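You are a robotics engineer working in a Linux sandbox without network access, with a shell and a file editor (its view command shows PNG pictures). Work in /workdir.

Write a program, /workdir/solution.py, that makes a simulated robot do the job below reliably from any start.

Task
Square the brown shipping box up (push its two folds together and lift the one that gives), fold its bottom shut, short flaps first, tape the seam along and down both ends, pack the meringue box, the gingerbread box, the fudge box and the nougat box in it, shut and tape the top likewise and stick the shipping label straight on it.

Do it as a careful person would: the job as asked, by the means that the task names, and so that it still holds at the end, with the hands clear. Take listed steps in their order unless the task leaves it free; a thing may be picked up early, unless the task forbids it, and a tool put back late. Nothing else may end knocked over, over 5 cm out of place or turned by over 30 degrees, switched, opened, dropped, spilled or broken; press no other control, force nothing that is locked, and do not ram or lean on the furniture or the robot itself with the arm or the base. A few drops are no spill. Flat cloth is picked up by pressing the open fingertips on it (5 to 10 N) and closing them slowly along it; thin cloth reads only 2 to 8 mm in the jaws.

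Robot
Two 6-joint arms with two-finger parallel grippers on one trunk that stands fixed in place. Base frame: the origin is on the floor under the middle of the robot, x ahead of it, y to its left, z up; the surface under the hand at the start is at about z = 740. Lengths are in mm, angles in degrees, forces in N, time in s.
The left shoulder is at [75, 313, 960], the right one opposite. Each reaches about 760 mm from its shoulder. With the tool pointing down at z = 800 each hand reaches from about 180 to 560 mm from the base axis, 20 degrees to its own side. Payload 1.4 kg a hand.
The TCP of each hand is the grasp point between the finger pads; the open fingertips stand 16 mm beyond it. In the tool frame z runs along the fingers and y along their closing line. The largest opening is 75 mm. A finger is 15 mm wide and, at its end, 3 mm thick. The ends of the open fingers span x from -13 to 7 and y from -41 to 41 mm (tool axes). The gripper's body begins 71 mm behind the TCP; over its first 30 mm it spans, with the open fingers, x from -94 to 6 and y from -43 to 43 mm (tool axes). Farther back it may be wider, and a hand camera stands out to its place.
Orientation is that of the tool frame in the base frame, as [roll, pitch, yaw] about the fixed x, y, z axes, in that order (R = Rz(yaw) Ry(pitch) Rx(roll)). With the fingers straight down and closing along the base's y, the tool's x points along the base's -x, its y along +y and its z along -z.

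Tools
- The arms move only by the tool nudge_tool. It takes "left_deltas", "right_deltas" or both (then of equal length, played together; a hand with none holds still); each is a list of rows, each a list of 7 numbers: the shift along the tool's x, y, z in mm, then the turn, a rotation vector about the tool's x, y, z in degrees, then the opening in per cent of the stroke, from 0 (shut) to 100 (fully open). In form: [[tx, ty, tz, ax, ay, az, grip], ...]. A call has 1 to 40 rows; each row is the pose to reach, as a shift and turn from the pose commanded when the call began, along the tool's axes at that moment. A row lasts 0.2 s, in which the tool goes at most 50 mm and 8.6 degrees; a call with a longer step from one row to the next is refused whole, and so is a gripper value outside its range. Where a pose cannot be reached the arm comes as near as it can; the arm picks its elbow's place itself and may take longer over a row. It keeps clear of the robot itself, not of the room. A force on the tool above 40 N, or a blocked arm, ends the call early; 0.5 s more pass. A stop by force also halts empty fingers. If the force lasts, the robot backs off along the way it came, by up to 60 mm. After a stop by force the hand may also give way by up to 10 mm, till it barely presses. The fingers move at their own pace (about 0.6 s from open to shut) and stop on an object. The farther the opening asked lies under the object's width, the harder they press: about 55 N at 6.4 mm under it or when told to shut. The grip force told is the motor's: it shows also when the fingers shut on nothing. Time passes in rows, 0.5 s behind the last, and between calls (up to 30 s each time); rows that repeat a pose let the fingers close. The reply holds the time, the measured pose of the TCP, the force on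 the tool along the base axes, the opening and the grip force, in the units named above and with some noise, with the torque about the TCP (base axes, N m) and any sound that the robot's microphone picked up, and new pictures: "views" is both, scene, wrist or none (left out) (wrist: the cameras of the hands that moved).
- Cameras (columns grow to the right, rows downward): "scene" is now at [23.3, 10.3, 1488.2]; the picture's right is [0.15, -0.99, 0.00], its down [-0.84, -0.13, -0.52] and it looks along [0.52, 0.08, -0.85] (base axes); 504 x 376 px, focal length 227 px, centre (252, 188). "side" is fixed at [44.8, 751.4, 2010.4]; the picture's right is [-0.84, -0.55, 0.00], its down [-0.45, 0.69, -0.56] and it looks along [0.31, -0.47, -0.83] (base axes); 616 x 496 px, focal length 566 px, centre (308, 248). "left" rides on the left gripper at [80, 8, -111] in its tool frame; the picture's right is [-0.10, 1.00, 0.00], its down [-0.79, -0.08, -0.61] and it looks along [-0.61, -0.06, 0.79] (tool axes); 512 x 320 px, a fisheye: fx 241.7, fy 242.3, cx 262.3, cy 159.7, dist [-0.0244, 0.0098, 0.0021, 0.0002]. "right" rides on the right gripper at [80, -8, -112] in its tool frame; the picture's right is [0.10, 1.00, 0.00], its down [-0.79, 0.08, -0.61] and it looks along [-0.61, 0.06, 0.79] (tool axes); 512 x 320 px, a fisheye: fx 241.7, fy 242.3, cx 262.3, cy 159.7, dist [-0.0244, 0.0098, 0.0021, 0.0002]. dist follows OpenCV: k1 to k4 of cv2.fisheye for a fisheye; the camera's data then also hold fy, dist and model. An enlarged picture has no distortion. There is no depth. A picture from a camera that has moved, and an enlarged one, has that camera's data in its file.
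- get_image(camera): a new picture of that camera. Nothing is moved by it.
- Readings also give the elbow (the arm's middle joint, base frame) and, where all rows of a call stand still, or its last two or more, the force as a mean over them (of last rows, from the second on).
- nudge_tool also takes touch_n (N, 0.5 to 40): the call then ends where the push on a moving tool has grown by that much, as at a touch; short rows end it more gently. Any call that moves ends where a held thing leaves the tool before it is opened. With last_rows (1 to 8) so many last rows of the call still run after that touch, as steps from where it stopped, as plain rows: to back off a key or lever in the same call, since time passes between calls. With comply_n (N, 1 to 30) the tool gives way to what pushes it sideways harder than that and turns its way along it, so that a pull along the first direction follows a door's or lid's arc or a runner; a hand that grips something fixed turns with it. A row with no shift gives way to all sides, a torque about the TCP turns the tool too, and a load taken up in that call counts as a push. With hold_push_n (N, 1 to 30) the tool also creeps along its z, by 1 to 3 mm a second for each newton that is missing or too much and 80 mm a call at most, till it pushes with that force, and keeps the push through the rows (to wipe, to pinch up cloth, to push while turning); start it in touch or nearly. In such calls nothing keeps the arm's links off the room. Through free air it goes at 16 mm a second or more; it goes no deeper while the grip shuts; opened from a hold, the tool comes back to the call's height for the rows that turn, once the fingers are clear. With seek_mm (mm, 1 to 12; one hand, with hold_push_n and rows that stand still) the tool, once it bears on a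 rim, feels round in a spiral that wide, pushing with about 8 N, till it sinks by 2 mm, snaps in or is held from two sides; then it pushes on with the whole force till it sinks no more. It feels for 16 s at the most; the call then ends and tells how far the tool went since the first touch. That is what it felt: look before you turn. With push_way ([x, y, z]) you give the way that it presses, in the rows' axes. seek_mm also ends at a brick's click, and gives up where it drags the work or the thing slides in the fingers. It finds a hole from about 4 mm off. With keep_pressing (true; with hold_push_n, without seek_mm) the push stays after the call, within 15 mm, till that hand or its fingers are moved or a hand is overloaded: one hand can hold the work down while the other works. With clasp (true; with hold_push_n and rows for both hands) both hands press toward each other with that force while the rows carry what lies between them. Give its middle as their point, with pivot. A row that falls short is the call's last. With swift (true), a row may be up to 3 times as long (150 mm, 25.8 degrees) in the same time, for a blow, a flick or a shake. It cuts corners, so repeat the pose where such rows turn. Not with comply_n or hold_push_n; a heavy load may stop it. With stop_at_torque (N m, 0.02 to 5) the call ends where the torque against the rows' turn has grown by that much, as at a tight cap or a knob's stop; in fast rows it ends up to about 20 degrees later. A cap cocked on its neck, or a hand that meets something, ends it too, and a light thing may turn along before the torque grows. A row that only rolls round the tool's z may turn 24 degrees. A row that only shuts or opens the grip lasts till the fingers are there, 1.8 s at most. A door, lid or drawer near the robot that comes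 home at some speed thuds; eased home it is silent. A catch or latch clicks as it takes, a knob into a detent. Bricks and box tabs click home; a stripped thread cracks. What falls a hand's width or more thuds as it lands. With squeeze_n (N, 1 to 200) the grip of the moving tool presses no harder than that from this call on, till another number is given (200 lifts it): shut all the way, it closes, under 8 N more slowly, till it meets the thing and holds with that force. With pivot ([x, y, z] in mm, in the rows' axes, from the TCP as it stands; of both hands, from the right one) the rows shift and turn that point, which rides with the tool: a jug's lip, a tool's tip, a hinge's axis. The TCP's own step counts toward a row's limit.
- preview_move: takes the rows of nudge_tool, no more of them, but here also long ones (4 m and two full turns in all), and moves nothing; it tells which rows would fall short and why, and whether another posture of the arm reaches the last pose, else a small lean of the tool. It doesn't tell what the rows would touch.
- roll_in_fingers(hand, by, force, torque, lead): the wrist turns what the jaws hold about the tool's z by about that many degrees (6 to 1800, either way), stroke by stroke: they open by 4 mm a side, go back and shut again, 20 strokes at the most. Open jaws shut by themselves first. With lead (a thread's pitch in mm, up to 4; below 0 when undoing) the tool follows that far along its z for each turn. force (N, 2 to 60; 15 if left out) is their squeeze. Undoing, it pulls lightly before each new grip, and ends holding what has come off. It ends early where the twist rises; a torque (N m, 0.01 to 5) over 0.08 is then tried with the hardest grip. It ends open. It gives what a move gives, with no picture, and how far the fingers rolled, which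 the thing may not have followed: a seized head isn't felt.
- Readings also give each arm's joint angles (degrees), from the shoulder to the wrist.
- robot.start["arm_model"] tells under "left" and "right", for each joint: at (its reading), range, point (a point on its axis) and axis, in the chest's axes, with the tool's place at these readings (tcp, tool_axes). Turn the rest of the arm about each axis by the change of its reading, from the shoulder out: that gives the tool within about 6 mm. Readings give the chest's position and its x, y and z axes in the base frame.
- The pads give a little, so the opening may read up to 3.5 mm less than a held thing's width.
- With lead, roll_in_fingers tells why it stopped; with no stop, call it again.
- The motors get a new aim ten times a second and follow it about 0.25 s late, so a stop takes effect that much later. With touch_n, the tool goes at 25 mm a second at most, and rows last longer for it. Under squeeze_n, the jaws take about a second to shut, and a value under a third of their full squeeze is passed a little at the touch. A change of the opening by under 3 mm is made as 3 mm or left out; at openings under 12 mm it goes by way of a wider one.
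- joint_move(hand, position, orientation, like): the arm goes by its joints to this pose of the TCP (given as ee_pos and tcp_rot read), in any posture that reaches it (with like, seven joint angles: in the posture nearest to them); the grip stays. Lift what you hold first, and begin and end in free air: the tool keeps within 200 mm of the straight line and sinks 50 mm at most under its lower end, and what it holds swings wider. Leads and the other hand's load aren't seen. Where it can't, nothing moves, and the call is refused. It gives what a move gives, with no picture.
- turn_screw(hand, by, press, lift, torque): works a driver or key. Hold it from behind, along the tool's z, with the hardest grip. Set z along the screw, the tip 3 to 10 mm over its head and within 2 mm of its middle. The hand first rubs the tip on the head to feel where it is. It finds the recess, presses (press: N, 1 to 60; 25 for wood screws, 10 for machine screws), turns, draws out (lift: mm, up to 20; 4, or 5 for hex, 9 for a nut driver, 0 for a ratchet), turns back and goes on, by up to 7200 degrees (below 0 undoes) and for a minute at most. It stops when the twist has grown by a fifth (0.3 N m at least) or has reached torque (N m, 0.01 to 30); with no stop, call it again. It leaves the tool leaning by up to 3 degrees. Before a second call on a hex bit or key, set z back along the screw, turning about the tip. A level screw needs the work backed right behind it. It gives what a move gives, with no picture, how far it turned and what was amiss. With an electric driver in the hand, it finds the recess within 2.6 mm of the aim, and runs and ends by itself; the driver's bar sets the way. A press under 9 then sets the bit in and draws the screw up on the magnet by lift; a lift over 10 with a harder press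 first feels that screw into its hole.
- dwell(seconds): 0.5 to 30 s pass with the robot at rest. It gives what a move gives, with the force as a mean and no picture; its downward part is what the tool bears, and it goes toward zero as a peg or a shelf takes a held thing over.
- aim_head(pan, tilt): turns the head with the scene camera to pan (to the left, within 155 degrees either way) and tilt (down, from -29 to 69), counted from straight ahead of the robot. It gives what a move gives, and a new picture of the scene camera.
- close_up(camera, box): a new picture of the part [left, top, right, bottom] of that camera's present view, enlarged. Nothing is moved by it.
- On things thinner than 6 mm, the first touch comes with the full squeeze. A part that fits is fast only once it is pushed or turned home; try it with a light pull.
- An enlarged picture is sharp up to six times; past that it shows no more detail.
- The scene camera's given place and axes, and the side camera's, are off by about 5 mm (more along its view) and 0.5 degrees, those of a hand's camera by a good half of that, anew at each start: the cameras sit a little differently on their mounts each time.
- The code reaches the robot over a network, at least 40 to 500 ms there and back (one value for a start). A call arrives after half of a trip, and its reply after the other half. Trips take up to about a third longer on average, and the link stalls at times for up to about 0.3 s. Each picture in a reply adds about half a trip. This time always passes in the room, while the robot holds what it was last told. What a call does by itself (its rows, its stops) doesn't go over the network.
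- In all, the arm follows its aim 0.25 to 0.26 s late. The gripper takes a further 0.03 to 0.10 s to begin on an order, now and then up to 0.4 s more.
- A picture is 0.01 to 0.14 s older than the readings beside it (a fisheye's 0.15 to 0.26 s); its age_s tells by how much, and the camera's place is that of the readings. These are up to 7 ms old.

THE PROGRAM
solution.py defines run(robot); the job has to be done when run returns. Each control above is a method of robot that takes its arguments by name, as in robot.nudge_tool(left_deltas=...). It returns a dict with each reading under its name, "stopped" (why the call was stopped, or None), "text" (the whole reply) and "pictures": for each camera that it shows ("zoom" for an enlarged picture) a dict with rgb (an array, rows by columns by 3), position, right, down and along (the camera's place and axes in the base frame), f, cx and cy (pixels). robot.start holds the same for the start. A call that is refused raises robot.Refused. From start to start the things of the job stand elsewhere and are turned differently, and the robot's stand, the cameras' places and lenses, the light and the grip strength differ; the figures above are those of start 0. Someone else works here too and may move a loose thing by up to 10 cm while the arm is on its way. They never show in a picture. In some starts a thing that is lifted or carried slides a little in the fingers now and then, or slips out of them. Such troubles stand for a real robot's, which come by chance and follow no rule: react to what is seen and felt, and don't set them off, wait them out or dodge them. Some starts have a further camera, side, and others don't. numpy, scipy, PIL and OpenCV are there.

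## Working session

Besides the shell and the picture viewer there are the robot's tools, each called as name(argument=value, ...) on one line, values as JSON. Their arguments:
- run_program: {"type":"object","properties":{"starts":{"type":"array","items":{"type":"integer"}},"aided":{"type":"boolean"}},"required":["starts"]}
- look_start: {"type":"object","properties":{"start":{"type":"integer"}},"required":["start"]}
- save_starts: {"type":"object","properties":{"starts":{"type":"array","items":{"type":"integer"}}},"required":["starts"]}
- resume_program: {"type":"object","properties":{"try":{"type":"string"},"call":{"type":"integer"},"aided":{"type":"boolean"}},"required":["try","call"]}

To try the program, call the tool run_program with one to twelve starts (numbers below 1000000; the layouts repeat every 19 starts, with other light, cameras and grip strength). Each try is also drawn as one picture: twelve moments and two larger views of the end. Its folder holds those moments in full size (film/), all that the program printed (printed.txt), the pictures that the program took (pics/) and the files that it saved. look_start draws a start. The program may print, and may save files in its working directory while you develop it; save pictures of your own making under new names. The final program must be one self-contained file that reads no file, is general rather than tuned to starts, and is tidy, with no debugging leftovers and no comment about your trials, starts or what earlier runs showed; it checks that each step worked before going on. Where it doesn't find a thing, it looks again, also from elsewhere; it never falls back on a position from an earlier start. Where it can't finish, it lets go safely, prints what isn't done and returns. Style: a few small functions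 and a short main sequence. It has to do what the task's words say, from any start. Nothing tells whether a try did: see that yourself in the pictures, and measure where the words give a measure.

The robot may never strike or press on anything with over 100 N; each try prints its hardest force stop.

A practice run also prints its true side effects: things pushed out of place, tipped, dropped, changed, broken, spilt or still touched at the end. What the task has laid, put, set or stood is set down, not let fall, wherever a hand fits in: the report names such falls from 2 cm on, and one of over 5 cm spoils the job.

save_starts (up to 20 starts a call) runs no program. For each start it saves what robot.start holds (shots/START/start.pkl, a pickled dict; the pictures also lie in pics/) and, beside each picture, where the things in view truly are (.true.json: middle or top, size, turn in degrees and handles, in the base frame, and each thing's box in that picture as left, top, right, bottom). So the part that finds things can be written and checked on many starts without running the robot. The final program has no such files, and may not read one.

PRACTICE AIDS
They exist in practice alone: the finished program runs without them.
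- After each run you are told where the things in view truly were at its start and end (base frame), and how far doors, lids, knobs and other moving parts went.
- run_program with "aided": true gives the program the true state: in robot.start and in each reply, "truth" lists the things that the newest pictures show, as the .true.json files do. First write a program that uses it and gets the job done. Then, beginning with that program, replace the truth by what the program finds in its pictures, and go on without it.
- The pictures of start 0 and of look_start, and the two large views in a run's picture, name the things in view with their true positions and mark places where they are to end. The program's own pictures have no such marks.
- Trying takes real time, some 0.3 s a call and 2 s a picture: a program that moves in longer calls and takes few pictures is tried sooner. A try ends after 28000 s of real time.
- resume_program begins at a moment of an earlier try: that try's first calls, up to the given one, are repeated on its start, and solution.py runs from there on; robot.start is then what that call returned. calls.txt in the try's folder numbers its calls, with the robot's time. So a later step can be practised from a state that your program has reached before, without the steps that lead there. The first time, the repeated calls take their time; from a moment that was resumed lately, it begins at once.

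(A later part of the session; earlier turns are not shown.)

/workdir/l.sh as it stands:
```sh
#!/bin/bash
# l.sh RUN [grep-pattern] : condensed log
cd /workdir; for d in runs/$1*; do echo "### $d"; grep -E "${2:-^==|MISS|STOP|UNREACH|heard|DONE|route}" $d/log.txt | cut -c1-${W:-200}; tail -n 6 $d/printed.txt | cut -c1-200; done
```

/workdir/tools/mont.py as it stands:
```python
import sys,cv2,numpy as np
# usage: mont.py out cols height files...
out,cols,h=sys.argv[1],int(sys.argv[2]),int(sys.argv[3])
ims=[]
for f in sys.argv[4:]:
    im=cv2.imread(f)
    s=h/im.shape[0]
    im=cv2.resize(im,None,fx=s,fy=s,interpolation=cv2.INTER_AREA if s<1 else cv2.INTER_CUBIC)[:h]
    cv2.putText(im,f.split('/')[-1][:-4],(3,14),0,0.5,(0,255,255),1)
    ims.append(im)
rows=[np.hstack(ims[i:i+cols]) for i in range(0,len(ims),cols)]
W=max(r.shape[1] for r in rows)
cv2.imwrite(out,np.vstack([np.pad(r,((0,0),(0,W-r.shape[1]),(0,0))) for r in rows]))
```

run_program(starts=[17,7,6,10,0,8])

```text
start 17: the program ran to its end; ended at 1118 s after 508 calls; force stops 0; side effects: order gun is still touched; order gun does not stay where it was left; picture: runs/096_start17/film.png
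truly, at the start (base frame, mm): brown shipping box middle [447.0, 18.0, 742.0], turned -74.0 degrees; meringue box middle [383.0, 218.0, 761.0], turned 115.0 degrees; brown shipping box inside top [404.0, 6.0, 823.0], turned -74.0 degrees; gingerbread box middle [445.0, 365.0, 757.0], turned -175.0 degrees; fudge box middle [447.0, -463.0, 755.0], turned -12.0 degrees; nougat box middle [394.0, -558.0, 754.0], turned -71.0 degrees; shipping label middle [609.0, 227.0, 815.0], turned -103.0 degrees; brown shipping box back bottom flap middle [403.0, -160.0, 751.0], turned to 0.0 degrees (shut 90.0, open 0.0); brown shipping box right bottom flap middle [415.0, -188.0, 745.0], turned to -0.0 degrees (shut 90.0, open 0.0); brown shipping box front bottom flap middle [359.0, -7.0, 742.0], turned to 0.0 degrees (shut 90.0, open 0.0); brown shipping box left bottom flap middle [355.0, 23.0, 748.0], turned to 0.0 degrees (shut 90.0, open 0.0); brown shipping box back wall middle [491.0, -135.0, 751.0], turned to 178.0 degrees (shut 90.0, open 0.0); brown shipping box right wall middle [500.0, -164.0, 745.0], turned to 2.0 degrees (shut 90.0, open 0.0); brown shipping box left wall middle [439.0, 47.0, 748.0], turned to 2.0 degrees (shut 90.0, open 0.0); brown shipping box back top flap middle [579.0, -110.0, 751.0], turned to 0.0 degrees (shut 90.0, open 0.0); brown shipping box right top flap middle [584.0, -140.0, 745.0], turned to -0.0 degrees (shut 90.0, open 0.0)
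truly, at the end (base frame, mm): brown shipping box middle [411.0, -85.0, 871.0], turned -23.0 degrees; meringue box middle [383.0, 218.0, 761.0], turned 115.0 degrees; brown shipping box inside top [443.0, -10.0, 916.0], turned -23.0 degrees; gingerbread box middle [445.0, 365.0, 757.0], turned -175.0 degrees; fudge box middle [447.0, -463.0, 755.0], turned -12.0 degrees; nougat box middle [394.0, -558.0, 754.0], turned -71.0 degrees; shipping label middle [609.0, 227.0, 815.0], turned -103.0 degrees; red tape gun middle [426.0, -15.0, 1065.0], turned -10.0 degrees; brown shipping box left bottom flap middle [380.0, 15.0, 918.0], turned to 90.0 degrees (shut 90.0, open 0.0); brown shipping box front bottom flap middle [427.0, -48.0, 922.0], turned to 90.1 degrees (shut 90.0, open 0.0); brown shipping box left wall middle [343.0, 32.0, 871.0], turned to 87.8 degrees (shut 90.0, open 0.0); brown shipping box back bottom flap middle [464.0, 26.0, 922.0], turned to 90.2 degrees (shut 90.0, open 0.0); brown shipping box right bottom flap middle [512.0, -37.0, 918.0], turned to 90.0 degrees (shut 90.0, open 0.0); brown shipping box back wall middle [480.0, 63.0, 871.0], turned to 92.2 degrees (shut 90.0, open 0.0); brown shipping box left top flap middle [343.0, 32.0, 784.0], turned to 0.0 degrees (shut 90.0, open 0.0); brown shipping box right wall middle [549.0, -54.0, 871.0], turned to 87.8 degrees (shut 90.0, open 0.0)
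truly, parts that move: brown shipping box back bottom flap turns from 90 (shut) to 0 (open) degrees: 0 at the start, -2 to 90.3 on the way, 90.2 at the end; brown shipping box right bottom flap turns from 90 (shut) to 0 (open) degrees: -0 at the start, -0 to 134.3 on the way, 90 at the end; brown shipping box front bottom flap turns from 90 (shut) to 0 (open) degrees: 0 at the start, -1 to 90.3 on the way, 90.1 at the end; brown shipping box left bottom flap turns from 90 (shut) to 0 (open) degrees: 0 at the start, 0 to 137.2 on the way, 90 at the end; brown shipping box back wall turns from 90 (shut) to 0 (open) degrees: 178 at the start, 45 to 178 on the way, 92.2 at the end; brown shipping box right wall turns from 90 (shut) to 0 (open) degrees: 2 at the start, 2 to 135 on the way, 87.8 at the end; brown shipping box left wall turns from 90 (shut) to 0 (open) degrees: 2 at the start, 2 to 135 on the way, 87.8 at the end; brown shipping box back top flap turns from 90 (shut) to 0 (open) degrees: 0 at the start, -1.1 to 2 on the way, 1.6 at the end
Stopped, because stopped in row 5 (left hand): the arm was blocked; the commanded pose is now the measured one. Not done: put the tape gun back; turn the box over; pack the meringue box; pack the gingerbread box; pack the fudge box; pack the nougat box; fold the top's short flaps; fold the top's long flaps; tape the top; put the tape gun back; stick the label on

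start 7: the program ran to its end; ended at 437 s after 237 calls; force stops 0; side effects: none; picture: runs/096_start7/film.png
truly, at the start (base frame, mm): brown shipping box middle [532.0, 182.0, 742.0], turned -103.0 degrees; meringue box middle [358.0, 310.0, 761.0], turned -98.0 degrees; brown shipping box inside top [488.0, 192.0, 823.0], turned -103.0 degrees; gingerbread box middle [444.0, 474.0, 757.0], turned 68.0 degrees; fudge box middle [325.0, -419.0, 755.0], turned 121.0 degrees; nougat box middle [454.0, -434.0, 754.0], turned 166.0 degrees; shipping label middle [564.0, 388.0, 815.0], turned -98.0 degrees; brown shipping box left bottom flap middle [453.0, 231.0, 748.0], turned to 0.0 degrees (shut 90.0, open 0.0); brown shipping box front bottom flap middle [442.0, 202.0, 742.0], turned to 0.0 degrees (shut 90.0, open 0.0); short toadstool stem middle [398.0, -620.0, 777.0], turned -90.0 degrees; brown shipping box back bottom flap middle [408.0, 46.0, 751.0], turned to 0.0 degrees (shut 90.0, open 0.0); brown shipping box left wall middle [538.0, 212.0, 748.0], turned to 2.0 degrees (shut 90.0, open 0.0); brown shipping box right bottom flap middle [405.0, 16.0, 745.0], turned to -0.0 degrees (shut 90.0, open 0.0); chocolate fir middle [498.0, -620.0, 795.0], turned -90.0 degrees; tall toadstool stem middle [448.0, -670.0, 788.0], turned -90.0 degrees; brown shipping box back wall middle [497.0, 26.0, 751.0], turned to 178.0 degrees (shut 90.0, open 0.0)
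truly, at the end (base frame, mm): brown shipping box middle [551.0, 176.0, 742.0], turned -102.0 degrees; meringue box middle [358.0, 310.0, 761.0], turned -98.0 degrees; brown shipping box inside top [507.0, 186.0, 823.0], turned -102.0 degrees; gingerbread box middle [444.0, 474.0, 757.0], turned 68.0 degrees; fudge box middle [325.0, -419.0, 755.0], turned 121.0 degrees; nougat box middle [454.0, -434.0, 754.0], turned 166.0 degrees; shipping label middle [564.0, 388.0, 815.0], turned -98.0 degrees; short toadstool stem middle [398.0, -620.0, 777.0], turned -90.0 degrees; tall toadstool stem middle [448.0, -670.0, 788.0], turned -90.0 degrees; chocolate fir middle [498.0, -620.0, 795.0], turned -90.0 degrees; short toadstool stem middle [398.0, -720.0, 777.0], turned -90.0 degrees; chocolate fir middle [498.0, -670.0, 795.0], turned -90.0 degrees; cake pillar middle [548.0, -620.0, 801.0], turned -90.0 degrees; drying block middle [473.0, -695.0, 754.0], turned -90.0 degrees; chocolate fir middle [498.0, -720.0, 795.0], turned -90.0 degrees; cake pillar middle [548.0, -670.0, 801.0], turned -90.0 degrees
truly, parts that move: brown shipping box left bottom flap turns from 90 (shut) to 0 (open) degrees: 0 at the start, 0 to 0.4 on the way, 0.3 at the end; brown shipping box front bottom flap turns from 90 (shut) to 0 (open) degrees: 0 at the start, -0.4 to 0.1 on the way, 0 at the end; brown shipping box back bottom flap turns from 90 (shut) to 0 (open) degrees: 0 at the start, 0 to 0.1 on the way, 0.1 at the end; brown shipping box left wall turns from 90 (shut) to 0 (open) degrees: 2 at the start, 2 to 13.2 on the way, 2 at the end; brown shipping box right bottom flap turns from 90 (shut) to 0 (open) degrees: -0 at the start, -0 to 0.3 on the way, 0.2 at the end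; brown shipping box back wall turns from 90 (shut) to 0 (open) degrees: 178 at the start, 166.8 to 178 on the way, 178 at the end; brown shipping box left top flap turns from 90 (shut) to 0 (open) degrees: 0 at the start, 0 to 0.1 on the way, 0.1 at the end; brown shipping box front top flap turns from 90 (shut) to 0 (open) degrees: 0 at the start, 0 to 0 on the way, 0 at the end
Stopped, because the folds stay flat. Not done: square the box up; stand it bottom up; fold the bottom's short flaps; fold the bottom's long flaps; tape the bottom; put the tape gun back; turn the box over; pack the meringue box; pack the gingerbread box; pack the fudge box; pack the nougat box; fold the top's short flaps; fold the top's long flaps; tape the top; put the tape gun back; stick the label on

start 6: the program ran to its end; ended at 191 s after 131 calls; force stops 0; side effects: none; picture: runs/096_start6/film.png
truly, at the start (base frame, mm): brown shipping box middle [397.0, -43.0, 742.0], turned -119.0 degrees; meringue box middle [255.0, 170.0, 761.0], turned -59.0 degrees; brown shipping box inside top [358.0, -22.0, 823.0], turned -119.0 degrees; gingerbread box middle [362.0, 192.0, 757.0], turned -64.0 degrees; fudge box middle [275.0, -572.0, 755.0], turned 156.0 degrees; nougat box middle [467.0, -554.0, 754.0], turned -60.0 degrees; shipping label middle [535.0, 182.0, 815.0], turned -105.0 degrees; brown shipping box left bottom flap middle [335.0, 26.0, 748.0], turned to 0.0 degrees (shut 90.0, open 0.0); brown shipping box front bottom flap middle [317.0, 1.0, 742.0], turned to 0.0 degrees (shut 90.0, open 0.0); brown shipping box left wall middle [412.0, -17.0, 748.0], turned to 2.0 degrees (shut 90.0, open 0.0); short toadstool stem middle [348.0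, -770.0, 777.0], turned -90.0 degrees; brown shipping box left top flap middle [488.0, -59.0, 748.0], turned to 0.0 degrees (shut 90.0, open 0.0); label feeder middle [560.0, 176.0, 777.0], turned -105.0 degrees; chocolate fir middle [448.0, -770.0, 795.0], turned -90.0 degrees; brown shipping box front top flap middle [477.0, -87.0, 742.0], turned to 0.0 degrees (shut 90.0, open 0.0); brown shipping box back bottom flap middle [240.0, -139.0, 751.0], turned to 0.0 degrees (shut 90.0, open 0.0)
truly, at the end (base frame, mm): brown shipping box middle [429.0, -6.0, 742.0], turned -107.0 degrees; meringue box middle [255.0, 170.0, 761.0], turned -59.0 degrees; brown shipping box inside top [386.0, 7.0, 824.0], turned -107.0 degrees; gingerbread box middle [362.0, 192.0, 757.0], turned -64.0 degrees; fudge box middle [275.0, -572.0, 755.0], turned 156.0 degrees; nougat box middle [467.0, -554.0, 754.0], turned -60.0 degrees; shipping label middle [535.0, 182.0, 815.0], turned -105.0 degrees; brown shipping box front bottom flap middle [342.0, 21.0, 742.0], turned to -0.0 degrees (shut 90.0, open 0.0); brown shipping box left bottom flap middle [354.0, 48.0, 748.0], turned to 0.4 degrees (shut 90.0, open 0.0); brown shipping box right wall middle [373.0, -188.0, 745.0], turned to 2.0 degrees (shut 90.0, open 0.0); brown shipping box right bottom flap middle [290.0, -162.0, 745.0], turned to 0.0 degrees (shut 90.0, open 0.0); brown shipping box back wall middle [382.0, -159.0, 751.0], turned to 178.0 degrees (shut 90.0, open 0.0); brown shipping box back bottom flap middle [295.0, -132.0, 751.0], turned to 0.0 degrees (shut 90.0, open 0.0); brown shipping box left wall middle [438.0, 23.0, 748.0], turned to 2.0 degrees (shut 90.0, open 0.0); brown shipping box back top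 flap middle [469.0, -186.0, 751.0], turned to 0.0 degrees (shut 90.0, open 0.0); red tape gun middle [476.0, -370.0, 769.0], turned 16.0 degrees
truly, parts that move: brown shipping box left bottom flap turns from 90 (shut) to 0 (open) degrees: 0 at the start, 0 to 0.5 on the way, 0.4 at the end; brown shipping box front bottom flap turns from 90 (shut) to 0 (open) degrees: 0 at the start, 0 to 0.1 on the way, -0 at the end; brown shipping box left wall turns from 90 (shut) to 0 (open) degrees: 2 at the start, 2 to 2 on the way, 2 at the end; brown shipping box left top flap turns from 90 (shut) to 0 (open) degrees: 0 at the start, 0 to 0 on the way, 0 at the end; brown shipping box front top flap turns from 90 (shut) to 0 (open) degrees: 0 at the start, 0 to 0.1 on the way, 0.1 at the end; brown shipping box back bottom flap turns from 90 (shut) to 0 (open) degrees: 0 at the start, 0 to 0 on the way, 0 at the end; brown shipping box right top flap turns from 90 (shut) to 0 (open) degrees: -0 at the start, -0 to -0 on the way, -0 at the end; brown shipping box right wall turns from 90 (shut) to 0 (open) degrees: 2 at the start, 2 to 2 on the way, 2 at the end
Stopped, because it found no way there; nothing moved. Not done: square the box up; stand it bottom up; fold the bottom's short flaps; fold the bottom's long flaps; tape the bottom; put the tape gun back; turn the box over; pack the meringue box; pack the gingerbread box; pack the fudge box; pack the nougat box; fold the top's short flaps; fold the top's long flaps; tape the top; put the tape gun back; stick the label on

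start 10: the program ran to its end; ended at 992 s after 582 calls; force stops 0; side effects: none; picture: runs/096_start10/film.png
truly, at the start (base frame, mm): brown shipping box middle [259.0, 146.0, 742.0], turned -82.0 degrees; meringue box middle [219.0, 356.0, 761.0], turned -93.0 degrees; brown shipping box inside top [215.0, 139.0, 823.0], turned -82.0 degrees; gingerbread box middle [304.0, 461.0, 757.0], turned 7.0 degrees; fudge box middle [320.0, -429.0, 755.0], turned 58.0 degrees; nougat box middle [214.0, -408.0, 754.0], turned -58.0 degrees; shipping label middle [483.0, 347.0, 815.0], turned -99.0 degrees; brown shipping box left top flap middle [341.0, 189.0, 748.0], turned to 0.0 degrees (shut 90.0, open 0.0); brown shipping box left wall middle [254.0, 176.0, 748.0], turned to 2.0 degrees (shut 90.0, open 0.0); brown shipping box front top flap middle [349.0, 159.0, 742.0], turned to 0.0 degrees (shut 90.0, open 0.0); red tape gun middle [432.0, -269.0, 769.0], turned -4.0 degrees; brown shipping box left bottom flap middle [168.0, 163.0, 748.0], turned to 0.0 degrees (shut 90.0, open 0.0); brown shipping box front bottom flap middle [169.0, 132.0, 742.0], turned to 0.0 degrees (shut 90.0, open 0.0); label feeder middle [508.0, 343.0, 777.0], turned -99.0 degrees; short toadstool stem middle [298.0, -620.0, 777.0], turned -90.0 degrees; chocolate fir middle [398.0, -620.0, 795.0], turned -90.0 degrees
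truly, at the end (base frame, mm): brown shipping box middle [333.0, -28.0, 792.0], turned 105.0 degrees; meringue box middle [219.0, 356.0, 761.0], turned -93.0 degrees; brown shipping box inside top [412.0, -7.0, 748.0], turned 105.0 degrees; gingerbread box middle [304.0, 461.0, 757.0], turned 7.0 degrees; fudge box middle [320.0, -429.0, 755.0], turned 58.0 degrees; nougat box middle [214.0, -408.0, 754.0], turned -58.0 degrees; shipping label middle [483.0, 347.0, 815.0], turned -99.0 degrees; short toadstool stem middle [298.0, -620.0, 777.0], turned -90.0 degrees; chocolate fir middle [398.0, -620.0, 795.0], turned -90.0 degrees; label feeder middle [508.0, 343.0, 777.0], turned -99.0 degrees; brown shipping box right top flap middle [383.0, 102.0, 880.0], turned to 0.1 degrees (shut 90.0, open 0.0); tall toadstool stem middle [348.0, -670.0, 788.0], turned -90.0 degrees; brown shipping box right wall middle [383.0, 102.0, 792.0], turned to 89.3 degrees (shut 90.0, open 0.0); cake pillar middle [448.0, -620.0, 801.0], turned -90.0 degrees; chocolate fir middle [398.0, -670.0, 795.0], turned -90.0 degrees; short toadstool stem middle [298.0, -720.0, 777.0], turned -90.0 degrees
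truly, parts that move: brown shipping box left top flap turns from 90 (shut) to 0 (open) degrees: 0 at the start, 0 to 0.3 on the way, 0.2 at the end; brown shipping box left wall turns from 90 (shut) to 0 (open) degrees: 2 at the start, 2 to 135 on the way, 89.3 at the end; brown shipping box front top flap turns from 90 (shut) to 0 (open) degrees: 0 at the start, -0.9 to 1.4 on the way, -0.9 at the end; brown shipping box left bottom flap turns from 90 (shut) to 0 (open) degrees: 0 at the start, -0.3 to 135.9 on the way, 89.8 at the end; brown shipping box front bottom flap turns from 90 (shut) to 0 (open) degrees: 0 at the start, -2.2 to 90.3 on the way, 90.1 at the end; brown shipping box back wall turns from 90 (shut) to 0 (open) degrees: 178 at the start, 45 to 178 on the way, 90.7 at the end; brown shipping box back bottom flap turns from 90 (shut) to 0 (open) degrees: 0 at the start, -2 to 90.3 on the way, 90.1 at the end; brown shipping box back top flap turns from 90 (shut) to 0 (open) degrees: 0 at the start, 0 to 4.9 on the way, 1.4 at the end
Stopped, because it found no way there; nothing moved. Not done: pack the meringue box; pack the gingerbread box; pack the fudge box; pack the nougat box; fold the top's short flaps; fold the top's long flaps; tape the top; put the tape gun back; stick the label on

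start 0: the program ran to its end; ended at 435 s after 287 calls; force stops 0; side effects: none; picture: runs/096_start0/film.png
truly, at the start (base frame, mm): meringue box middle [397.0, 285.0, 761.0], turned -116.0 degrees; brown shipping box inside top [465.0, 97.0, 824.0], turned -119.0 degrees; gingerbread box middle [386.0, 494.0, 757.0], turned -124.0 degrees; fudge box middle [631.0, -405.0, 755.0], turned 38.0 degrees; nougat box middle [439.0, -404.0, 754.0], turned -151.0 degrees; shipping label middle [512.0, 390.0, 815.0], turned -109.0 degrees; brown shipping box right bottom flap middle [335.0, -49.0, 744.0], turned to -0.0 degrees (shut 90.0, open 0.0); brown shipping box back bottom flap middle [346.0, -20.0, 751.0], turned to 0.0 degrees (shut 90.0, open 0.0); brown shipping box back wall middle [426.0, -65.0, 751.0], turned to 178.0 degrees (shut 90.0, open 0.0); brown shipping box back top flap middle [506.0, -109.0, 751.0], turned to 0.5 degrees (shut 90.0, open 0.0); brown shipping box front bottom flap middle [424.0, 119.0, 742.0], turned to 0.0 degrees (shut 90.0, open 0.0); red tape gun middle [566.0, -213.0, 769.0], turned -7.0 degrees; brown shipping box left bottom flap middle [442.0, 144.0, 749.0], turned to 0.0 degrees (shut 90.0, open 0.0); brown shipping box left wall middle [518.0, 101.0, 749.0], turned to 2.0 degrees (shut 90.0, open 0.0); brown shipping box front top flap middle [584.0, 31.0, 742.0], turned to -0.0 degrees (shut 90.0, open 0.0); brown shipping box left top flap middle [595.0, 59.0, 749.0], turned to 0.0 degrees (shut 90.0, open 0.0)
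truly, at the end (base frame, mm): brown shipping box middle [505.0, 65.0, 742.0], turned -113.0 degrees; meringue box middle [397.0, 285.0, 761.0], turned -116.0 degrees; brown shipping box inside top [464.0, 83.0, 824.0], turned -113.0 degrees; gingerbread box middle [386.0, 494.0, 757.0], turned -124.0 degrees; fudge box middle [631.0, -405.0, 755.0], turned 38.0 degrees; nougat box middle [439.0, -404.0, 754.0], turned -151.0 degrees; shipping label middle [512.0, 390.0, 815.0], turned -109.0 degrees; short toadstool stem middle [448.0, -620.0, 777.0], turned -90.0 degrees; label feeder middle [537.0, 382.0, 777.0], turned -109.0 degrees; tall toadstool stem middle [498.0, -670.0, 788.0], turned -90.0 degrees; short toadstool stem middle [448.0, -720.0, 777.0], turned -90.0 degrees; chocolate fir middle [548.0, -620.0, 795.0], turned -90.0 degrees; chocolate fir middle [548.0, -670.0, 795.0], turned -90.0 degrees; cake pillar middle [598.0, -620.0, 801.0], turned -90.0 degrees; drying block middle [523.0, -695.0, 754.0], turned -90.0 degrees; chocolate fir middle [548.0, -720.0, 795.0], turned -90.0 degrees
truly, parts that move: brown shipping box right bottom flap turns from 90 (shut) to 0 (open) degrees: -0 at the start, -0 to -0 on the way, -0 at the end; brown shipping box back bottom flap turns from 90 (shut) to 0 (open) degrees: 0 at the start, 0 to 0 on the way, 0 at the end; brown shipping box back wall turns from 90 (shut) to 0 (open) degrees: 178 at the start, 178 to 178 on the way, 178 at the end; brown shipping box back top flap turns from 90 (shut) to 0 (open) degrees: 0.5 at the start, 0.4 to 0.5 on the way, 0.5 at the end; brown shipping box front bottom flap turns from 90 (shut) to 0 (open) degrees: 0 at the start, -0.2 to 0.1 on the way, -0 at the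 end; brown shipping box left bottom flap turns from 90 (shut) to 0 (open) degrees: 0 at the start, 0 to 0.5 on the way, 0.4 at the end; brown shipping box left wall turns from 90 (shut) to 0 (open) degrees: 2 at the start, 2 to 2 on the way, 2 at the end; brown shipping box front top flap turns from 90 (shut) to 0 (open) degrees: -0 at the start, -0 to 0.1 on the way, 0 at the end
Stopped, because the folds stay flat. Not done: square the box up; stand it bottom up; fold the bottom's short flaps; fold the bottom's long flaps; tape the bottom; put the tape gun back; turn the box over; pack the meringue box; pack the gingerbread box; pack the fudge box; pack the nougat box; fold the top's short flaps; fold the top's long flaps; tape the top; put the tape gun back; stick the label on

start 8: the program ran to its end; ended at 18 s after 21 calls; force stops 0; side effects: none; picture: runs/096_start8/film.png
truly, at the start (base frame, mm): brown shipping box middle [407.0, -79.0, 742.0], turned -77.0 degrees; meringue box middle [457.0, 320.0, 761.0], turned -162.0 degrees; brown shipping box inside top [364.0, -89.0, 823.0], turned -77.0 degrees; gingerbread box middle [483.0, 194.0, 757.0], turned -115.0 degrees; fudge box middle [550.0, -624.0, 755.0], turned 129.0 degrees; nougat box middle [661.0, -557.0, 754.0], turned -11.0 degrees; shipping label middle [643.0, 171.0, 815.0], turned -95.0 degrees; brown shipping box back bottom flap middle [354.0, -256.0, 751.0], turned to 0.0 degrees (shut 90.0, open 0.0); short toadstool stem middle [448.0, -770.0, 777.0], turned -90.0 degrees; brown shipping box back wall middle [443.0, -235.0, 751.0], turned to 178.0 degrees (shut 90.0, open 0.0)
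truly, at the end (base frame, mm): brown shipping box middle [407.0, -79.0, 742.0], turned -77.0 degrees; meringue box middle [457.0, 320.0, 761.0], turned -162.0 degrees; brown shipping box inside top [364.0, -89.0, 823.0], turned -77.0 degrees; gingerbread box middle [483.0, 194.0, 757.0], turned -115.0 degrees; fudge box middle [550.0, -624.0, 755.0], turned 129.0 degrees; nougat box middle [661.0, -557.0, 754.0], turned -11.0 degrees; shipping label middle [643.0, 171.0, 815.0], turned -95.0 degrees; brown shipping box back bottom flap middle [354.0, -256.0, 751.0], turned to 0.0 degrees (shut 90.0, open 0.0); brown shipping box back wall middle [443.0, -235.0, 751.0], turned to 178.0 degrees (shut 90.0, open 0.0); short toadstool stem middle [448.0, -770.0, 777.0], turned -90.0 degrees; red tape gun middle [580.0, -407.0, 769.0], turned -8.0 degrees
truly, parts that move: brown shipping box back bottom flap turns from 90 (shut) to 0 (open) degrees: 0 at the start, 0 to 0 on the way, 0 at the end; brown shipping box back wall turns from 90 (shut) to 0 (open) degrees: 178 at the start, 178 to 178 on the way, 178 at the end
Stopped, because the box can't be made out. Not done: find the things; calibrate the left arm; calibrate the right arm; square the box up; stand it bottom up; fold the bottom's short flaps; fold the bottom's long flaps; tape the bottom; put the tape gun back; turn the box over; pack the meringue box; pack the gingerbread box; pack the fudge box; pack the nougat box; fold the top's short flaps; fold the top's long flaps; tape the top; put the tape gun back; stick the label on
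```

```bash
cd /workdir; ./l.sh 096 '^==|MISS|STOP|UNREACH|heard|DONE|route|GAVE' | grep -v '^Stopped'
```

```text
### runs/096_start0
== 0 look_round call 0 t=0 17:41
== 1 calibrate call 15 t=6 17:41
== 2 calibrate call 47 t=62 17:41
== 3 square_up call 79 t=114 17:42
MISS square_up the folds stay flat
MISS square_up the folds stay flat
MISS square_up the folds stay flat
GAVE UP
== None withdraw call 286 t=432 17:46
### runs/096_start10
== 0 look_round call 0 t=0 17:41
== 1 calibrate call 17 t=5 17:41
== 2 calibrate call 17 t=5 17:41
== 3 square_up call 17 t=5 17:41
STOP None ["left hand out of reach, approached as far as the arm can: row 3 (row 3: the arm would meet the robot's body; short by 6.0 mm and 0.0 degrees)"]
STOP None ["left hand out of reach, approached as far as the arm can: row 1 (row 1: the arm would meet the robot's body; short by 10.0 mm and 1.0 degrees)"]
STOP None ["left hand out of reach, approached as far as the arm can: row 3 (row 3: the arm would meet the robot's body; short by 6.0 mm and 1.0 degrees)"]
== 4 stand_up call 160 t=247 17:44
== 5 fold_short call 185 t=297 17:45
== 6 fold_long call 213 t=358 17:46
== 7 tape call 280 t=510 17:48
route right 12 (np.float64(0.3174279026381015), 37) 22.778192799566675 24.018410776902286
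  #441 heard: snap
route right 13 (0, 30) 14.008889541071426 18.13209962210137
== 8 put_gun call 455 t=778 17:53
route right 7 (0, 24) 18.13209962210137 106.5084060993778
STOP None ["left hand out of reach, approached as far as the arm can: row 1 (row 1: the arm can't take that pose from this posture; short by 0.0 mm and 4.0 degrees)"]
== 9 turn_over call 513 t=882 17:55
== 10 pack call 541 t=936 17:56
STOP None ["left hand out of reach, approached as far as the arm can: row 1 (row 1: the arm would meet the robot's body; short by 12.0 mm and 1.0 degrees)"]
MISS pack it found no way there; nothing moved
MISS pack it found no way there; nothing moved
MISS pack it found no way there; nothing moved
GAVE UP
== None withdraw call 576 t=991 17:57
MISS withdraw it found no way there; nothing moved
MISS withdraw it found no way there; nothing moved
MISS withdraw it found no way there; nothing moved
GAVE UP
### runs/096_start17
== 0 look_round call 0 t=0 17:41
== 1 calibrate call 16 t=7 17:41
== 2 calibrate call 16 t=7 17:41
== 3 square_up call 16 t=7 17:41
STOP None ["left hand out of reach, approached as far as the arm can: row 9 (row 9: the arm would meet the robot's body; short by 11.0 mm and 0.0 degrees)"]
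== 4 stand_up call 137 t=259 17:44
== 5 fold_short call 162 t=318 17:45
== 6 fold_long call 192 t=392 17:46
== 7 tape call 261 t=567 17:49
  #425 heard: snap
route right 13 (0, 30) 13.97926159463654 21.12250453426475
== 8 put_gun call 439 t=900 17:55
STOP stopped in row 3 (left hand): the arm was blocked; the commanded pose is now the measured one []
MISS put_gun stopped in row 3 (left hand): the arm was blocked; the commanded pose is now the measured one
route left 24 (0, 29) 25.001100232933183 17.117984469099966
route left 13 (np.float64(3.308831161686193), 26) 17.117984469099966 99.27717643157433
STOP stopped in row 5 (left hand): the arm was blocked; the commanded pose is now the measured one []
MISS put_gun stopped in row 5 (left hand): the arm was blocked; the commanded pose is now the measured one
route left 15 (np.float64(3.00815663252736), 22) 99.27953695528223 17.117984469099966
route left 13 (np.float64(3.308831161686193), 26) 17.117984469099966 99.27717643157433
STOP stopped in row 5 (left hand): the arm was blocked; the commanded pose is now the measured one []
MISS put_gun stopped in row 5 (left hand): the arm was blocked; the commanded pose is now the measured one
GAVE UP
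== None withdraw call 485 t=1031 17:57
route left 15 (np.float64(2.9279268711130797), 23) 99.27725218787234 17.117984469099966
== 17 put_gun call 490 t=1048 17:57
route left 13 (np.float64(3.308831161686193), 26) 17.117984469099966 99.27717643157433
STOP stopped in row 5 (left hand): the arm was blocked; the commanded pose is now the measured one []
MISS put_gun stopped in row 5 (left hand): the arm was blocked; the commanded pose is now the measured one
route left 15 (np.float64(2.997728846602641), 22) 99.2750080561324 17.117984469099966
route left 13 (np.float64(3.308831161686193), 26) 17.117984469099966 99.27717643157433
STOP stopped in row 5 (left hand): the arm was blocked; the commanded pose is now the measured one []
MISS put_gun stopped in row 5 (left hand): the arm was blocked; the commanded pose is now the measured one
route left 15 (np.float64(2.9467825652228825), 23) 99.27575161297491 17.117984469099966
route left 13 (np.float64(3.308831161686193), 26) 17.117984469099966 99.27717643157433
STOP stopped in row 5 (left hand): the arm was blocked; the commanded pose is now the measured one []
MISS put_gun stopped in row 5 (left hand): the arm was blocked; the commanded pose is now the measured one
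GAVE UP
### runs/096_start6
== 0 look_round call 0 t=0 17:41
== 1 calibrate call 17 t=6 17:41
== 2 calibrate call 49 t=64 17:41
== 3 square_up call 81 t=117 17:42
STOP None ["left hand out of reach, approached as far as the arm can: row 7 (row 7: the arm would meet the robot's body; short by 5.0 mm and 0.0 degrees)"]
MISS square_up it found no way there; nothing moved
MISS square_up it found no way there; nothing moved
MISS square_up it found no way there; nothing moved
GAVE UP
== None withdraw call 122 t=188 17:43
MISS withdraw it found no way there; nothing moved
MISS withdraw it found no way there; nothing moved
MISS withdraw it found no way there; nothing moved
GAVE UP
### runs/096_start7
== 0 look_round call 0 t=0 17:41
== 1 calibrate call 17 t=6 17:41
== 2 calibrate call 17 t=6 17:41
== 3 square_up call 17 t=6 17:41
MISS square_up the folds stay flat
MISS square_up the folds stay flat
MISS square_up the folds stay flat
GAVE UP
== None withdraw call 236 t=434 17:46
### runs/096_start8
== 0 look_round call 0 t=0 17:41
MISS look_round the box can't be made out
MISS look_round the box can't be made out
MISS look_round the box can't be made out
GAVE UP
== None withdraw call 21 t=16 17:41
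```

```bash
cd /workdir && cat runs/096_start8/log.txt | cut -c1-220 | head -20; echo; sed -n '/== 3/,/GAVE/p' runs/096_start0/log.txt | grep -v '^#' | cut -c1-200 | head -70
```

```text
== 0 look_round call 0 t=0 17:41
search 3 [ 413.  -155.2  740. ] 12.2 0.31 0.93 3:1.31
search 3 [ 338.3 -169.2  740. ] 11.4 0.3 0.87 3:1.30
search 3 [ 339.9 -168.9  740. ] 12.7 0.28 0.88 3:1.28
MISS look_round the box can't be made out
search 3 [ 397.6 -167.   740. ] 4.8 0.12 0.94 3:1.12
search 3 [ 324.6 -167.6  740. ] 5.6 0.27 0.87 3:1.27
search 3 [ 314.2 -171.3  740. ] -0.0 0.27 0.87 3:1.27
MISS look_round the box can't be made out
search 3 [ 368.6 -173.5  740. ] -6.4 0.08 0.94 3:1.08
search 3 [ 313.8 -164.9  740. ] 0.4 0.33 0.88 3:1.33
search 3 [ 314. -172.  740.] -0.0 0.27 0.88 3:1.27
MISS look_round the box can't be made out
GAVE UP
== None withdraw call 21 t=16 17:41

== 3 square_up call 79 t=114 17:42
search 3 [452.5  13.6 740. ] -29.2 0.51 0.93 3:1.51 11:1.30 20:1.12
easiest 10  0.4
room [430.    3.6] -8.0 20 0
easiest 0 [0, 75] 0.0
confirm shipping box [0.5 0.2] 0.63 [0.4 0.1] 0.63
touch -10 {'left': 1.8, 'right': -3.0}
search 3 [439.6   7.2 740. ] -16.2 0.49 0.92 3:1.49
room [430.    3.6] -8.0 0 0
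easiest 4 [135, 0] 4.2
easiest 3 [-25, 78, 24] 0.7
confirm shipping box [0.5 0.4] 0.44 [0.6 0.5] 0.44
touch -10 {'left': 0.9, 'right': -3.0}
outside [-11.4  -0.8  -7. ]
at [-4.  -0.7 -6.3]
at [ 7.3  0.  -7.3]
touch -10 {'left': -1.6}
landed [18.4  1.5 -8.1]
bear {'left': array([-3. , -0.7, -3.6])}
bearing [ 14.9  -0.9 -11.9]
bear {'right': array([-0.8, -6. ,  0. ])}
search 3 [451.7  -3.3 740. ] -20.4 0.5 0.92 3:1.50 7:1.37 12:1.28
MISS square_up the folds stay flat
search 3 [451.7  -3.5 740. ] -20.4 0.49 0.92 3:1.49 11:1.34 20:1.18
easiest 14  0.5
room [430.    6.5] -8.0 3 0
easiest 0 [0, 75] 0.0
confirm shipping box [0.4 0.1] 0.6 [0.4 0.4] 0.6
touch -16 {'left': 1.5, 'right': -3.5}
search 3 [435.5   6.1 740. ] -14.8 0.48 0.92 3:1.48
room [430.    6.5] -8.0 0 0
easiest 4 [135, 0] 3.2
easiest 3 [-25, 78, 24] 0.7
confirm shipping box [0.8 0.4] 0.44 [0.6 0.4] 0.44
touch -16 {'left': 1.5, 'right': -3.2}
outside [-12.1   1.3  -7.6]
at [-2.  -1.6 -6.9]
at [ 5.7  0.8 -9.1]
touch -10 {'left': -2.2}
landed [11.1  1.9 -7.9]
bear {'left': array([-5.5,  2.1, -3.6])}
bearing [  4.3   2.2 -12.4]
bear {'right': array([-1.7, -5.9,  0.3])}
search 3 [446.6   4.1 740. ] -18.0 0.49 0.93 3:1.49 7:1.38 12:1.28
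MISS square_up the folds stay flat
search 3 [446.5   3.8 740. ] -18.0 0.49 0.93 3:1.49 11:1.31 20:1.16
easiest 10  0.4
room [430.    3.8] -8.0 0 0
room [430.    3.8] -8.0 0 0
easiest 6 [125, 0] 4.8
easiest 3 [-25, 78, 24] 0.7
confirm shipping box [0.9 0.6] 0.43 [1.1 0.7] 0.44
touch -16 {'left': 1.7, 'right': -3.2}
outside [-12.5   0.1  -8. ]
at [-3.4 -0.6 -7.9]
at [ 8.9  1.1 -6.8]
touch -10 {'left': -2.1}
landed [17.4  1.8 -8.5]
bear {'left': array([-4.3, -0.7, -4.1])}
bearing [ 12.8  -0.7 -12.8]
bear {'right': array([-0.1,  2.9,  4.4])}
search 3 [460.9   0.4 740. ] -23.3 0.52 0.92 3:1.52 7:1.40 12:1.30
MISS square_up the folds stay flat
GAVE UP
```

```bash
cd /workdir && for s in 7 10 17 6; do echo "#### $s"; sed -n '/== 3/,/== 4/p' runs/096_start$s/log.txt | grep -v '^#\|confirm' | cut -c1-130 | head -48; done
```

```text
#### 7
== 3 square_up call 17 t=6 17:41
search 3 [509.4 109.7 740. ] -12.8 0.51 0.92 3:1.51 11:1.29 20:1.15
easiest 135  20.1
room [505.  109.7] -8.0 24 15
easiest 2 [0, 66] 1.1
touch -10 {'left': 0.5, 'right': 0.8}
search 3 [508.9 109.6 740. ] -11.5 0.48 0.93 3:1.48
room [505.  109.7] -8.0 22 15
easiest 8 [115, 0] 6.4
easiest 12 [-25, 62, 24] 3.2
touch -10 {'left': -0.2, 'right': 0.0}
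outside [-10.9  -1.3  -6.6]
at [-3.  -0.5 -7.8]
at [ 7.6 -0.5 -8. ]
touch -10 {'left': -0.8}
landed [16.1  1.7 -8.4]
bear {'left': array([-3. , -0.7, -4.2])}
bearing [ 11.6  -1.  -13.7]
bear {'right': array([-3.1,  7. ,  0.9])}
search 3 [532.5 118.  740. ] -10.6 0.5 0.92 3:1.50 7:1.37 12:1.26
MISS square_up the folds stay flat
search 3 [532.2 118.  740. ] -10.6 0.49 0.93 3:1.49 11:1.29 20:1.12
easiest 123  19.3
room [505. 108.] -8.0 36 15
easiest 2 [0, 66] 4.1
touch -10 {'left': 0.3, 'right': 1.9}
search 3 [516.4 114.8 740. ] -6.4 0.47 0.93 3:1.47
room [505. 108.] -8.0 23 15
easiest 6 [125, 0] 4.8
easiest 30 [-25, 62, 16] 6.7
touch -10 {'left': 0.3, 'right': -0.1}
outside [-13.2  -0.2  -7.5]
at [-2.8  0.5 -7.1]
at [ 7.7  0.5 -7.7]
touch -16 {'left': -3.9}
landed [11.5  1.9 -9.5]
bear {'left': array([-4.5, -1.7, -3.4])}
bearing [  6.5  -0.9 -13.7]
bear {'right': array([-4.1,  6.1,  0.8])}
search 3 [530.7 125.7 740. ] -12.5 0.5 0.93 3:1.50 7:1.37 12:1.26
MISS square_up the folds stay flat
search 3 [530.4 125.5 740. ] -12.6 0.5 0.93 3:1.50 11:1.29 20:1.12
easiest 110  18.8
room [505.  105.5] -8.0 44 15
easiest 8 [-35, 66] 4.3
touch -10 {'left': -0.9, 'right': 2.4}
search 3 [513.8 107.5 740. ] -10.3 0.48 0.92 3:1.48
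room [505.  105.5] -8.0 24 15
#### 10
== 3 square_up call 17 t=5 17:41
search 3 [267.7  66.4 740. ] 8.4 0.32 0.94 3:1.32 11:1.21 30:1.17
easiest 0  0.0
room [430.   36.4] 0.0 91 0
easiest 1 [0, 84] 0.5
STOP None ["left hand out of reach, approached as far as the arm can: row 3 (row 3: the arm would meet the robot's body; short by 
STOP None ["left hand out of reach, approached as far as the arm can: row 1 (row 1: the arm would meet the robot's body; short by 
touch -10 {'left': 5.7, 'right': 0.9}
STOP None ["left hand out of reach, approached as far as the arm can: row 3 (row 3: the arm would meet the robot's body; short by 
search 3 [382.1  37.6 740. ] 18.1 0.38 0.94 3:1.38
room [430.   36.4] 0.0 40 0
easiest 0 [0, 75] 0.0
touch -10 {'left': -0.1, 'right': 1.2}
search 3 [430.7  34.7 740. ] 2.0 0.49 0.93 3:1.49
easiest 0 [155, 0] 0.0
easiest 15 [-25, 54, 24] 3.3
touch -10 {'left': 0.6, 'right': 3.7}
outside [-12.4   3.2  -7.6]
at [-2.3 -0.4 -6.5]
at [ 7.6  0.6 -6.8]
touch -10 {'left': -1.6}
landed [14.1 -1.1 -8.2]
bear {'left': array([-2.6,  0.4, -2.2])}
bearing [ 11.4  -1.3 -11.2]
bear {'right': array([-3.3, -8.4, -0.3])}
search 12 [448.6  31.6 740. ] 1.1 0.5 0.92 12:1.49 7:1.45 3:1.37
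easiest 0 [-15, 85] 0.0
easiest 0 [-15, 85, 24] 0.0
touch -10 {'left': -0.7}
bear {'left': array([0.4, 0.4, 0.3]), 'right': array([3.1, 7. , 2.7])}
search 45 [451.6  41.5 740. ] 1.6 0.38 0.94 45:1.38 55:1.38 17:1.06
search 96 [ 444.8 -115.8  740. ] -1.4 0.52 0.88 96:1.52 90:1.50 84:1.46
== 4 stand_up call 160 t=247 17:44
#### 17
== 3 square_up call 16 t=7 17:41
search 3 [466.2 -60.9 740. ] 15.6 0.48 0.87 3:1.48 11:1.23 20:1.09
easiest 48  1.8
room [430.  -60.9] -8.0 9 0
easiest 0 [0, 75] 0.0
touch -10 {'left': -1.7, 'right': 0.0}
search 3 [438.6 -64.3 740. ] 5.8 0.46 0.87 3:1.46
room [430.  -60.9] -8.0 10 0
easiest 0 [155, 0] 0.0
easiest 20 [25, 85, 16] 5.9
touch -10 {'left': -0.8, 'right': -1.7}
STOP None ["left hand out of reach, approached as far as the arm can: row 9 (row 9: the arm would meet the robot's body; short by 
outside [-8.  10.2 -1.8]
at [-2.2  0.5 -7.5]
at [ 8.5  1.6 -8. ]
touch -10 {'left': -1.5}
landed [13.3 -1.1 -7.6]
bear {'left': array([-3. ,  0.3, -3.9])}
bearing [  9.3  -0.6 -13. ]
bear {'right': array([ 2.5, -4.4,  0.8])}
search 12 [452.  -64.6 740. ] 3.6 0.48 0.89 12:1.45 7:1.37 17:1.33
easiest 0 [-15, 85] 0.0
easiest 0 [-15, 85, 24] 0.0
touch -16 {'left': -3.9}
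bear {'left': array([ 3. , -5.1,  1.9]), 'right': array([1. , 3.9, 0.3])}
search 55 [448.7 -71.6 740. ] 2.7 0.47 0.92 55:1.46 45:1.28 17:1.07
search 96 [ 453.1 -221.5  740. ] 1.5 0.5 0.88 96:1.50 90:1.42 84:1.31
== 4 stand_up call 137 t=259 17:44
#### 6
== 3 square_up call 81 t=117 17:42
search 3 [355.2 -99.8 740. ] -28.8 0.46 0.92 3:1.46 11:1.26 20:1.09
easiest 46  3.0
room [405.  -59.8] -8.0 27 2
easiest 0 [0, 75] 0.0
touch -10 {'left': 2.8, 'right': -2.0}
search 3 [396.7 -66.3 740. ] -17.1 0.47 0.91 3:1.47
room [405.  -59.8] -8.0 2 1
easiest 0 [155, 0] 0.0
easiest 0 [-25, 85, 24] 0.0
touch -10 {'left': 2.1, 'right': -1.0}
STOP None ["left hand out of reach, approached as far as the arm can: row 7 (row 7: the arm would meet the robot's body; short by 
MISS square_up it found no way there; nothing moved
MISS square_up it found no way there; nothing moved
MISS square_up it found no way there; nothing moved
GAVE UP
== None withdraw call 122 t=188 17:43
MISS withdraw it found no way there; nothing moved
MISS withdraw it found no way there; nothing moved
MISS withdraw it found no way there; nothing moved
GAVE UP
```

```bash
cd /workdir && ls runs/096_start0/s | head -40 | tr '\n' ' '; sed -n '/== 3/,/MISS/p' runs/096_start0/log.txt | grep '^#' | cut -c1-200;  sed -n '/== 3/,/== 4/p' runs/096_start17/log.txt | grep '^#' | cut -c1-200 | head -14; cat m.sh
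```

```text
0095.png 0115.png 0117.png 0121.png 0125.png 0129.png 0133.png 0135.png 0137.png 0139.png 0141.png 0143.png 0145.png 0151.png 0168.png 0187.png 0193.png 0199.png 0203.png 0207.png 0211.png 0213.png 0215.png 0217.png 0219.png 0221.png 0223.png 0229.png 0247.png 0253.png 0257.png 0261.png 0265.png 0269.png 0271.png 0273.png 0275.png 0277.png 0279.png 0281.png #95 slid! |  | in None None | tips [446.5  63.8 753.8] [419.3 -57.4 748.8] | F [ 9 -3  5] [0 6 6]
#115 outside |  | in None None | tips [318.  104.3 746.4] [ 363.7 -163.9  745.4] | F [ 0  2 -4] [ 1 -1 -2]
#117 at |  | in None None | tips [325.1 102.3 747. ] [ 363.7 -163.9  745.4] | F [-5  4  3] [ 1 -1 -3]
#121 at |  | in None None | tips [336.1  99.8 746.1] [ 363.7 -163.9  745.4] | F [ 0 -3 -1] [ 1 -1 -4]
#125 landed |  | in None None | tips [347.2  98.1 745.3] [ 363.7 -163.9  745.4] | F [-1 -1 -4] [ 1 -1 -3]
#129 bearing |  | in None None | tips [343.2  96.8 741.5] [ 363.7 -163.9  745.5] | F [-4  0 22] [ 1 -1 -2]
#133 pinned |  | in None None | tips [343.6  97.7 741.2] [ 365.8 -160.8  744.7] | F [-4  0 22] [ 5 -1  2]
#135 up7 |  | in None None | tips [343.6  97.1 741.5] [ 365.1 -151.7  759.3] | F [-4  0 22] [-1 -2 -5]
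#137 up15 |  | in None None | tips [343.6  97.2 741.5] [ 376.7 -139.7  787.4] | F [-4  0 21] [-1 -2 -5]
#139 up25 |  | in None None | tips [343.9  96.9 741.6] [ 380.3 -131.2  812.7] | F [-4  0 21] [ 0 -1 -5]
#141 up34 |  | in None None | tips [344.   97.1 741.8] [ 382.5 -119.9  836.7] | F [-4  0 22] [-1 -2 -5]
#143 up42 |  | in None None | tips [344.   97.1 741.8] [ 385.4 -105.7  852.4] | F [-4 -1 21] [ 0 -2 -5]
#145 held! |  | in None None | tips [344.   97.6 741.3] [ 385.8 -105.9  853.5] | F [-4  1 21] [ 0 -1 -4]
#32 slid! |  | in None None | tips [426.    4.1 749.5] [ 428.4 -126.5  752. ] | F [-5  1  7] [11  0  6]
#52 outside |  | in None None | tips [291.7  -8.7 749.9] [ 481.1 -236.2  746.7] | F [ 0  0 -1] [-4  0 -2]
#57 at |  | in None None | tips [298.5 -17.8 744.2] [ 482.2 -236.2  747.7] | F [-1  3 -2] [-4  0  0]
#63 at |  | in None None | tips [309.  -15.6 743.7] [ 482.8 -235.8  748.2] | F [-3  6  2] [-2 -1 -1]
#67 landed |  | in None None | tips [314.1 -17.8 744. ] [ 483.4 -235.8  748.5] | F [-4  3 -1] [-1  0 -1]
#71 bearing |  | in None None | tips [310.1 -17.7 738.7] [ 483.  -235.8  748.5] | F [-1  0 19] [-2  0 -1]
#75 pinned |  | in None None | tips [310.4 -18.3 739.1] [ 482.3 -230.6  746.3] | F [-3  0 18] [-10  -3   4]
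#77 up7 |  | in None None | tips [309.9 -18.1 738.7] [ 479.9 -224.   753.2] | F [-2  0 19] [-2 -3 -3]
#79 up15 |  | in None None | tips [310.1 -17.7 738.5] [ 479.1 -223.1  770.8] | F [-3  0 19] [ 0 -4 -5]
#81 up25 |  | in None None | tips [310.1 -17.7 738.5] [ 477.2 -219.1  794.7] | F [-2 -1 20] [ 3 -4 -5]
#83 up34 |  | in None None | tips [310.3 -17.6 738.6] [ 478.6 -207.9  816.4] | F [-2  0 18] [ 1 -4 -6]
#85 up42 |  | in None None | tips [310.6 -17.5 738.8] [ 479.3 -194.4  836.9] | F [-4 -1 19] [ 1 -5 -4]
#87 held! |  | in None None | tips [310.4 -18.1 739. ] [ 479.9 -193.3  838.5] | F [-2  0 19] [ 1 -4 -4]
#112 squeeze |  | in None None | tips [428.1 120.9 738.1] [ 449.9 -232.5  772.3] | F [-6  8  3] [-5 -4  0]
#!/bin/bash
# m.sh RUN from to [cols height]: montage of dev shots between two call numbers
cd /workdir; d=$(ls -d runs/$1* | head -1); python3 tools/mont.py view/a.png ${4:-5} ${5:-300} $(for f in $d/s/*.png; do n=$((10#$(basename $f .png))); [ $n -ge $2 -a $n -le $3 ] && echo $f; done)
```

```bash
cd /workdir && python3 tools/mont.py view/a.png 4 380 runs/096_start0/s/{0115,0121,0129,0141}.png runs/096_start17/s/{0052,0063,0071,0083}.png runs/096_start0/s/{0187,0199,0207,0219}.png
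```

```text
(no output)
```

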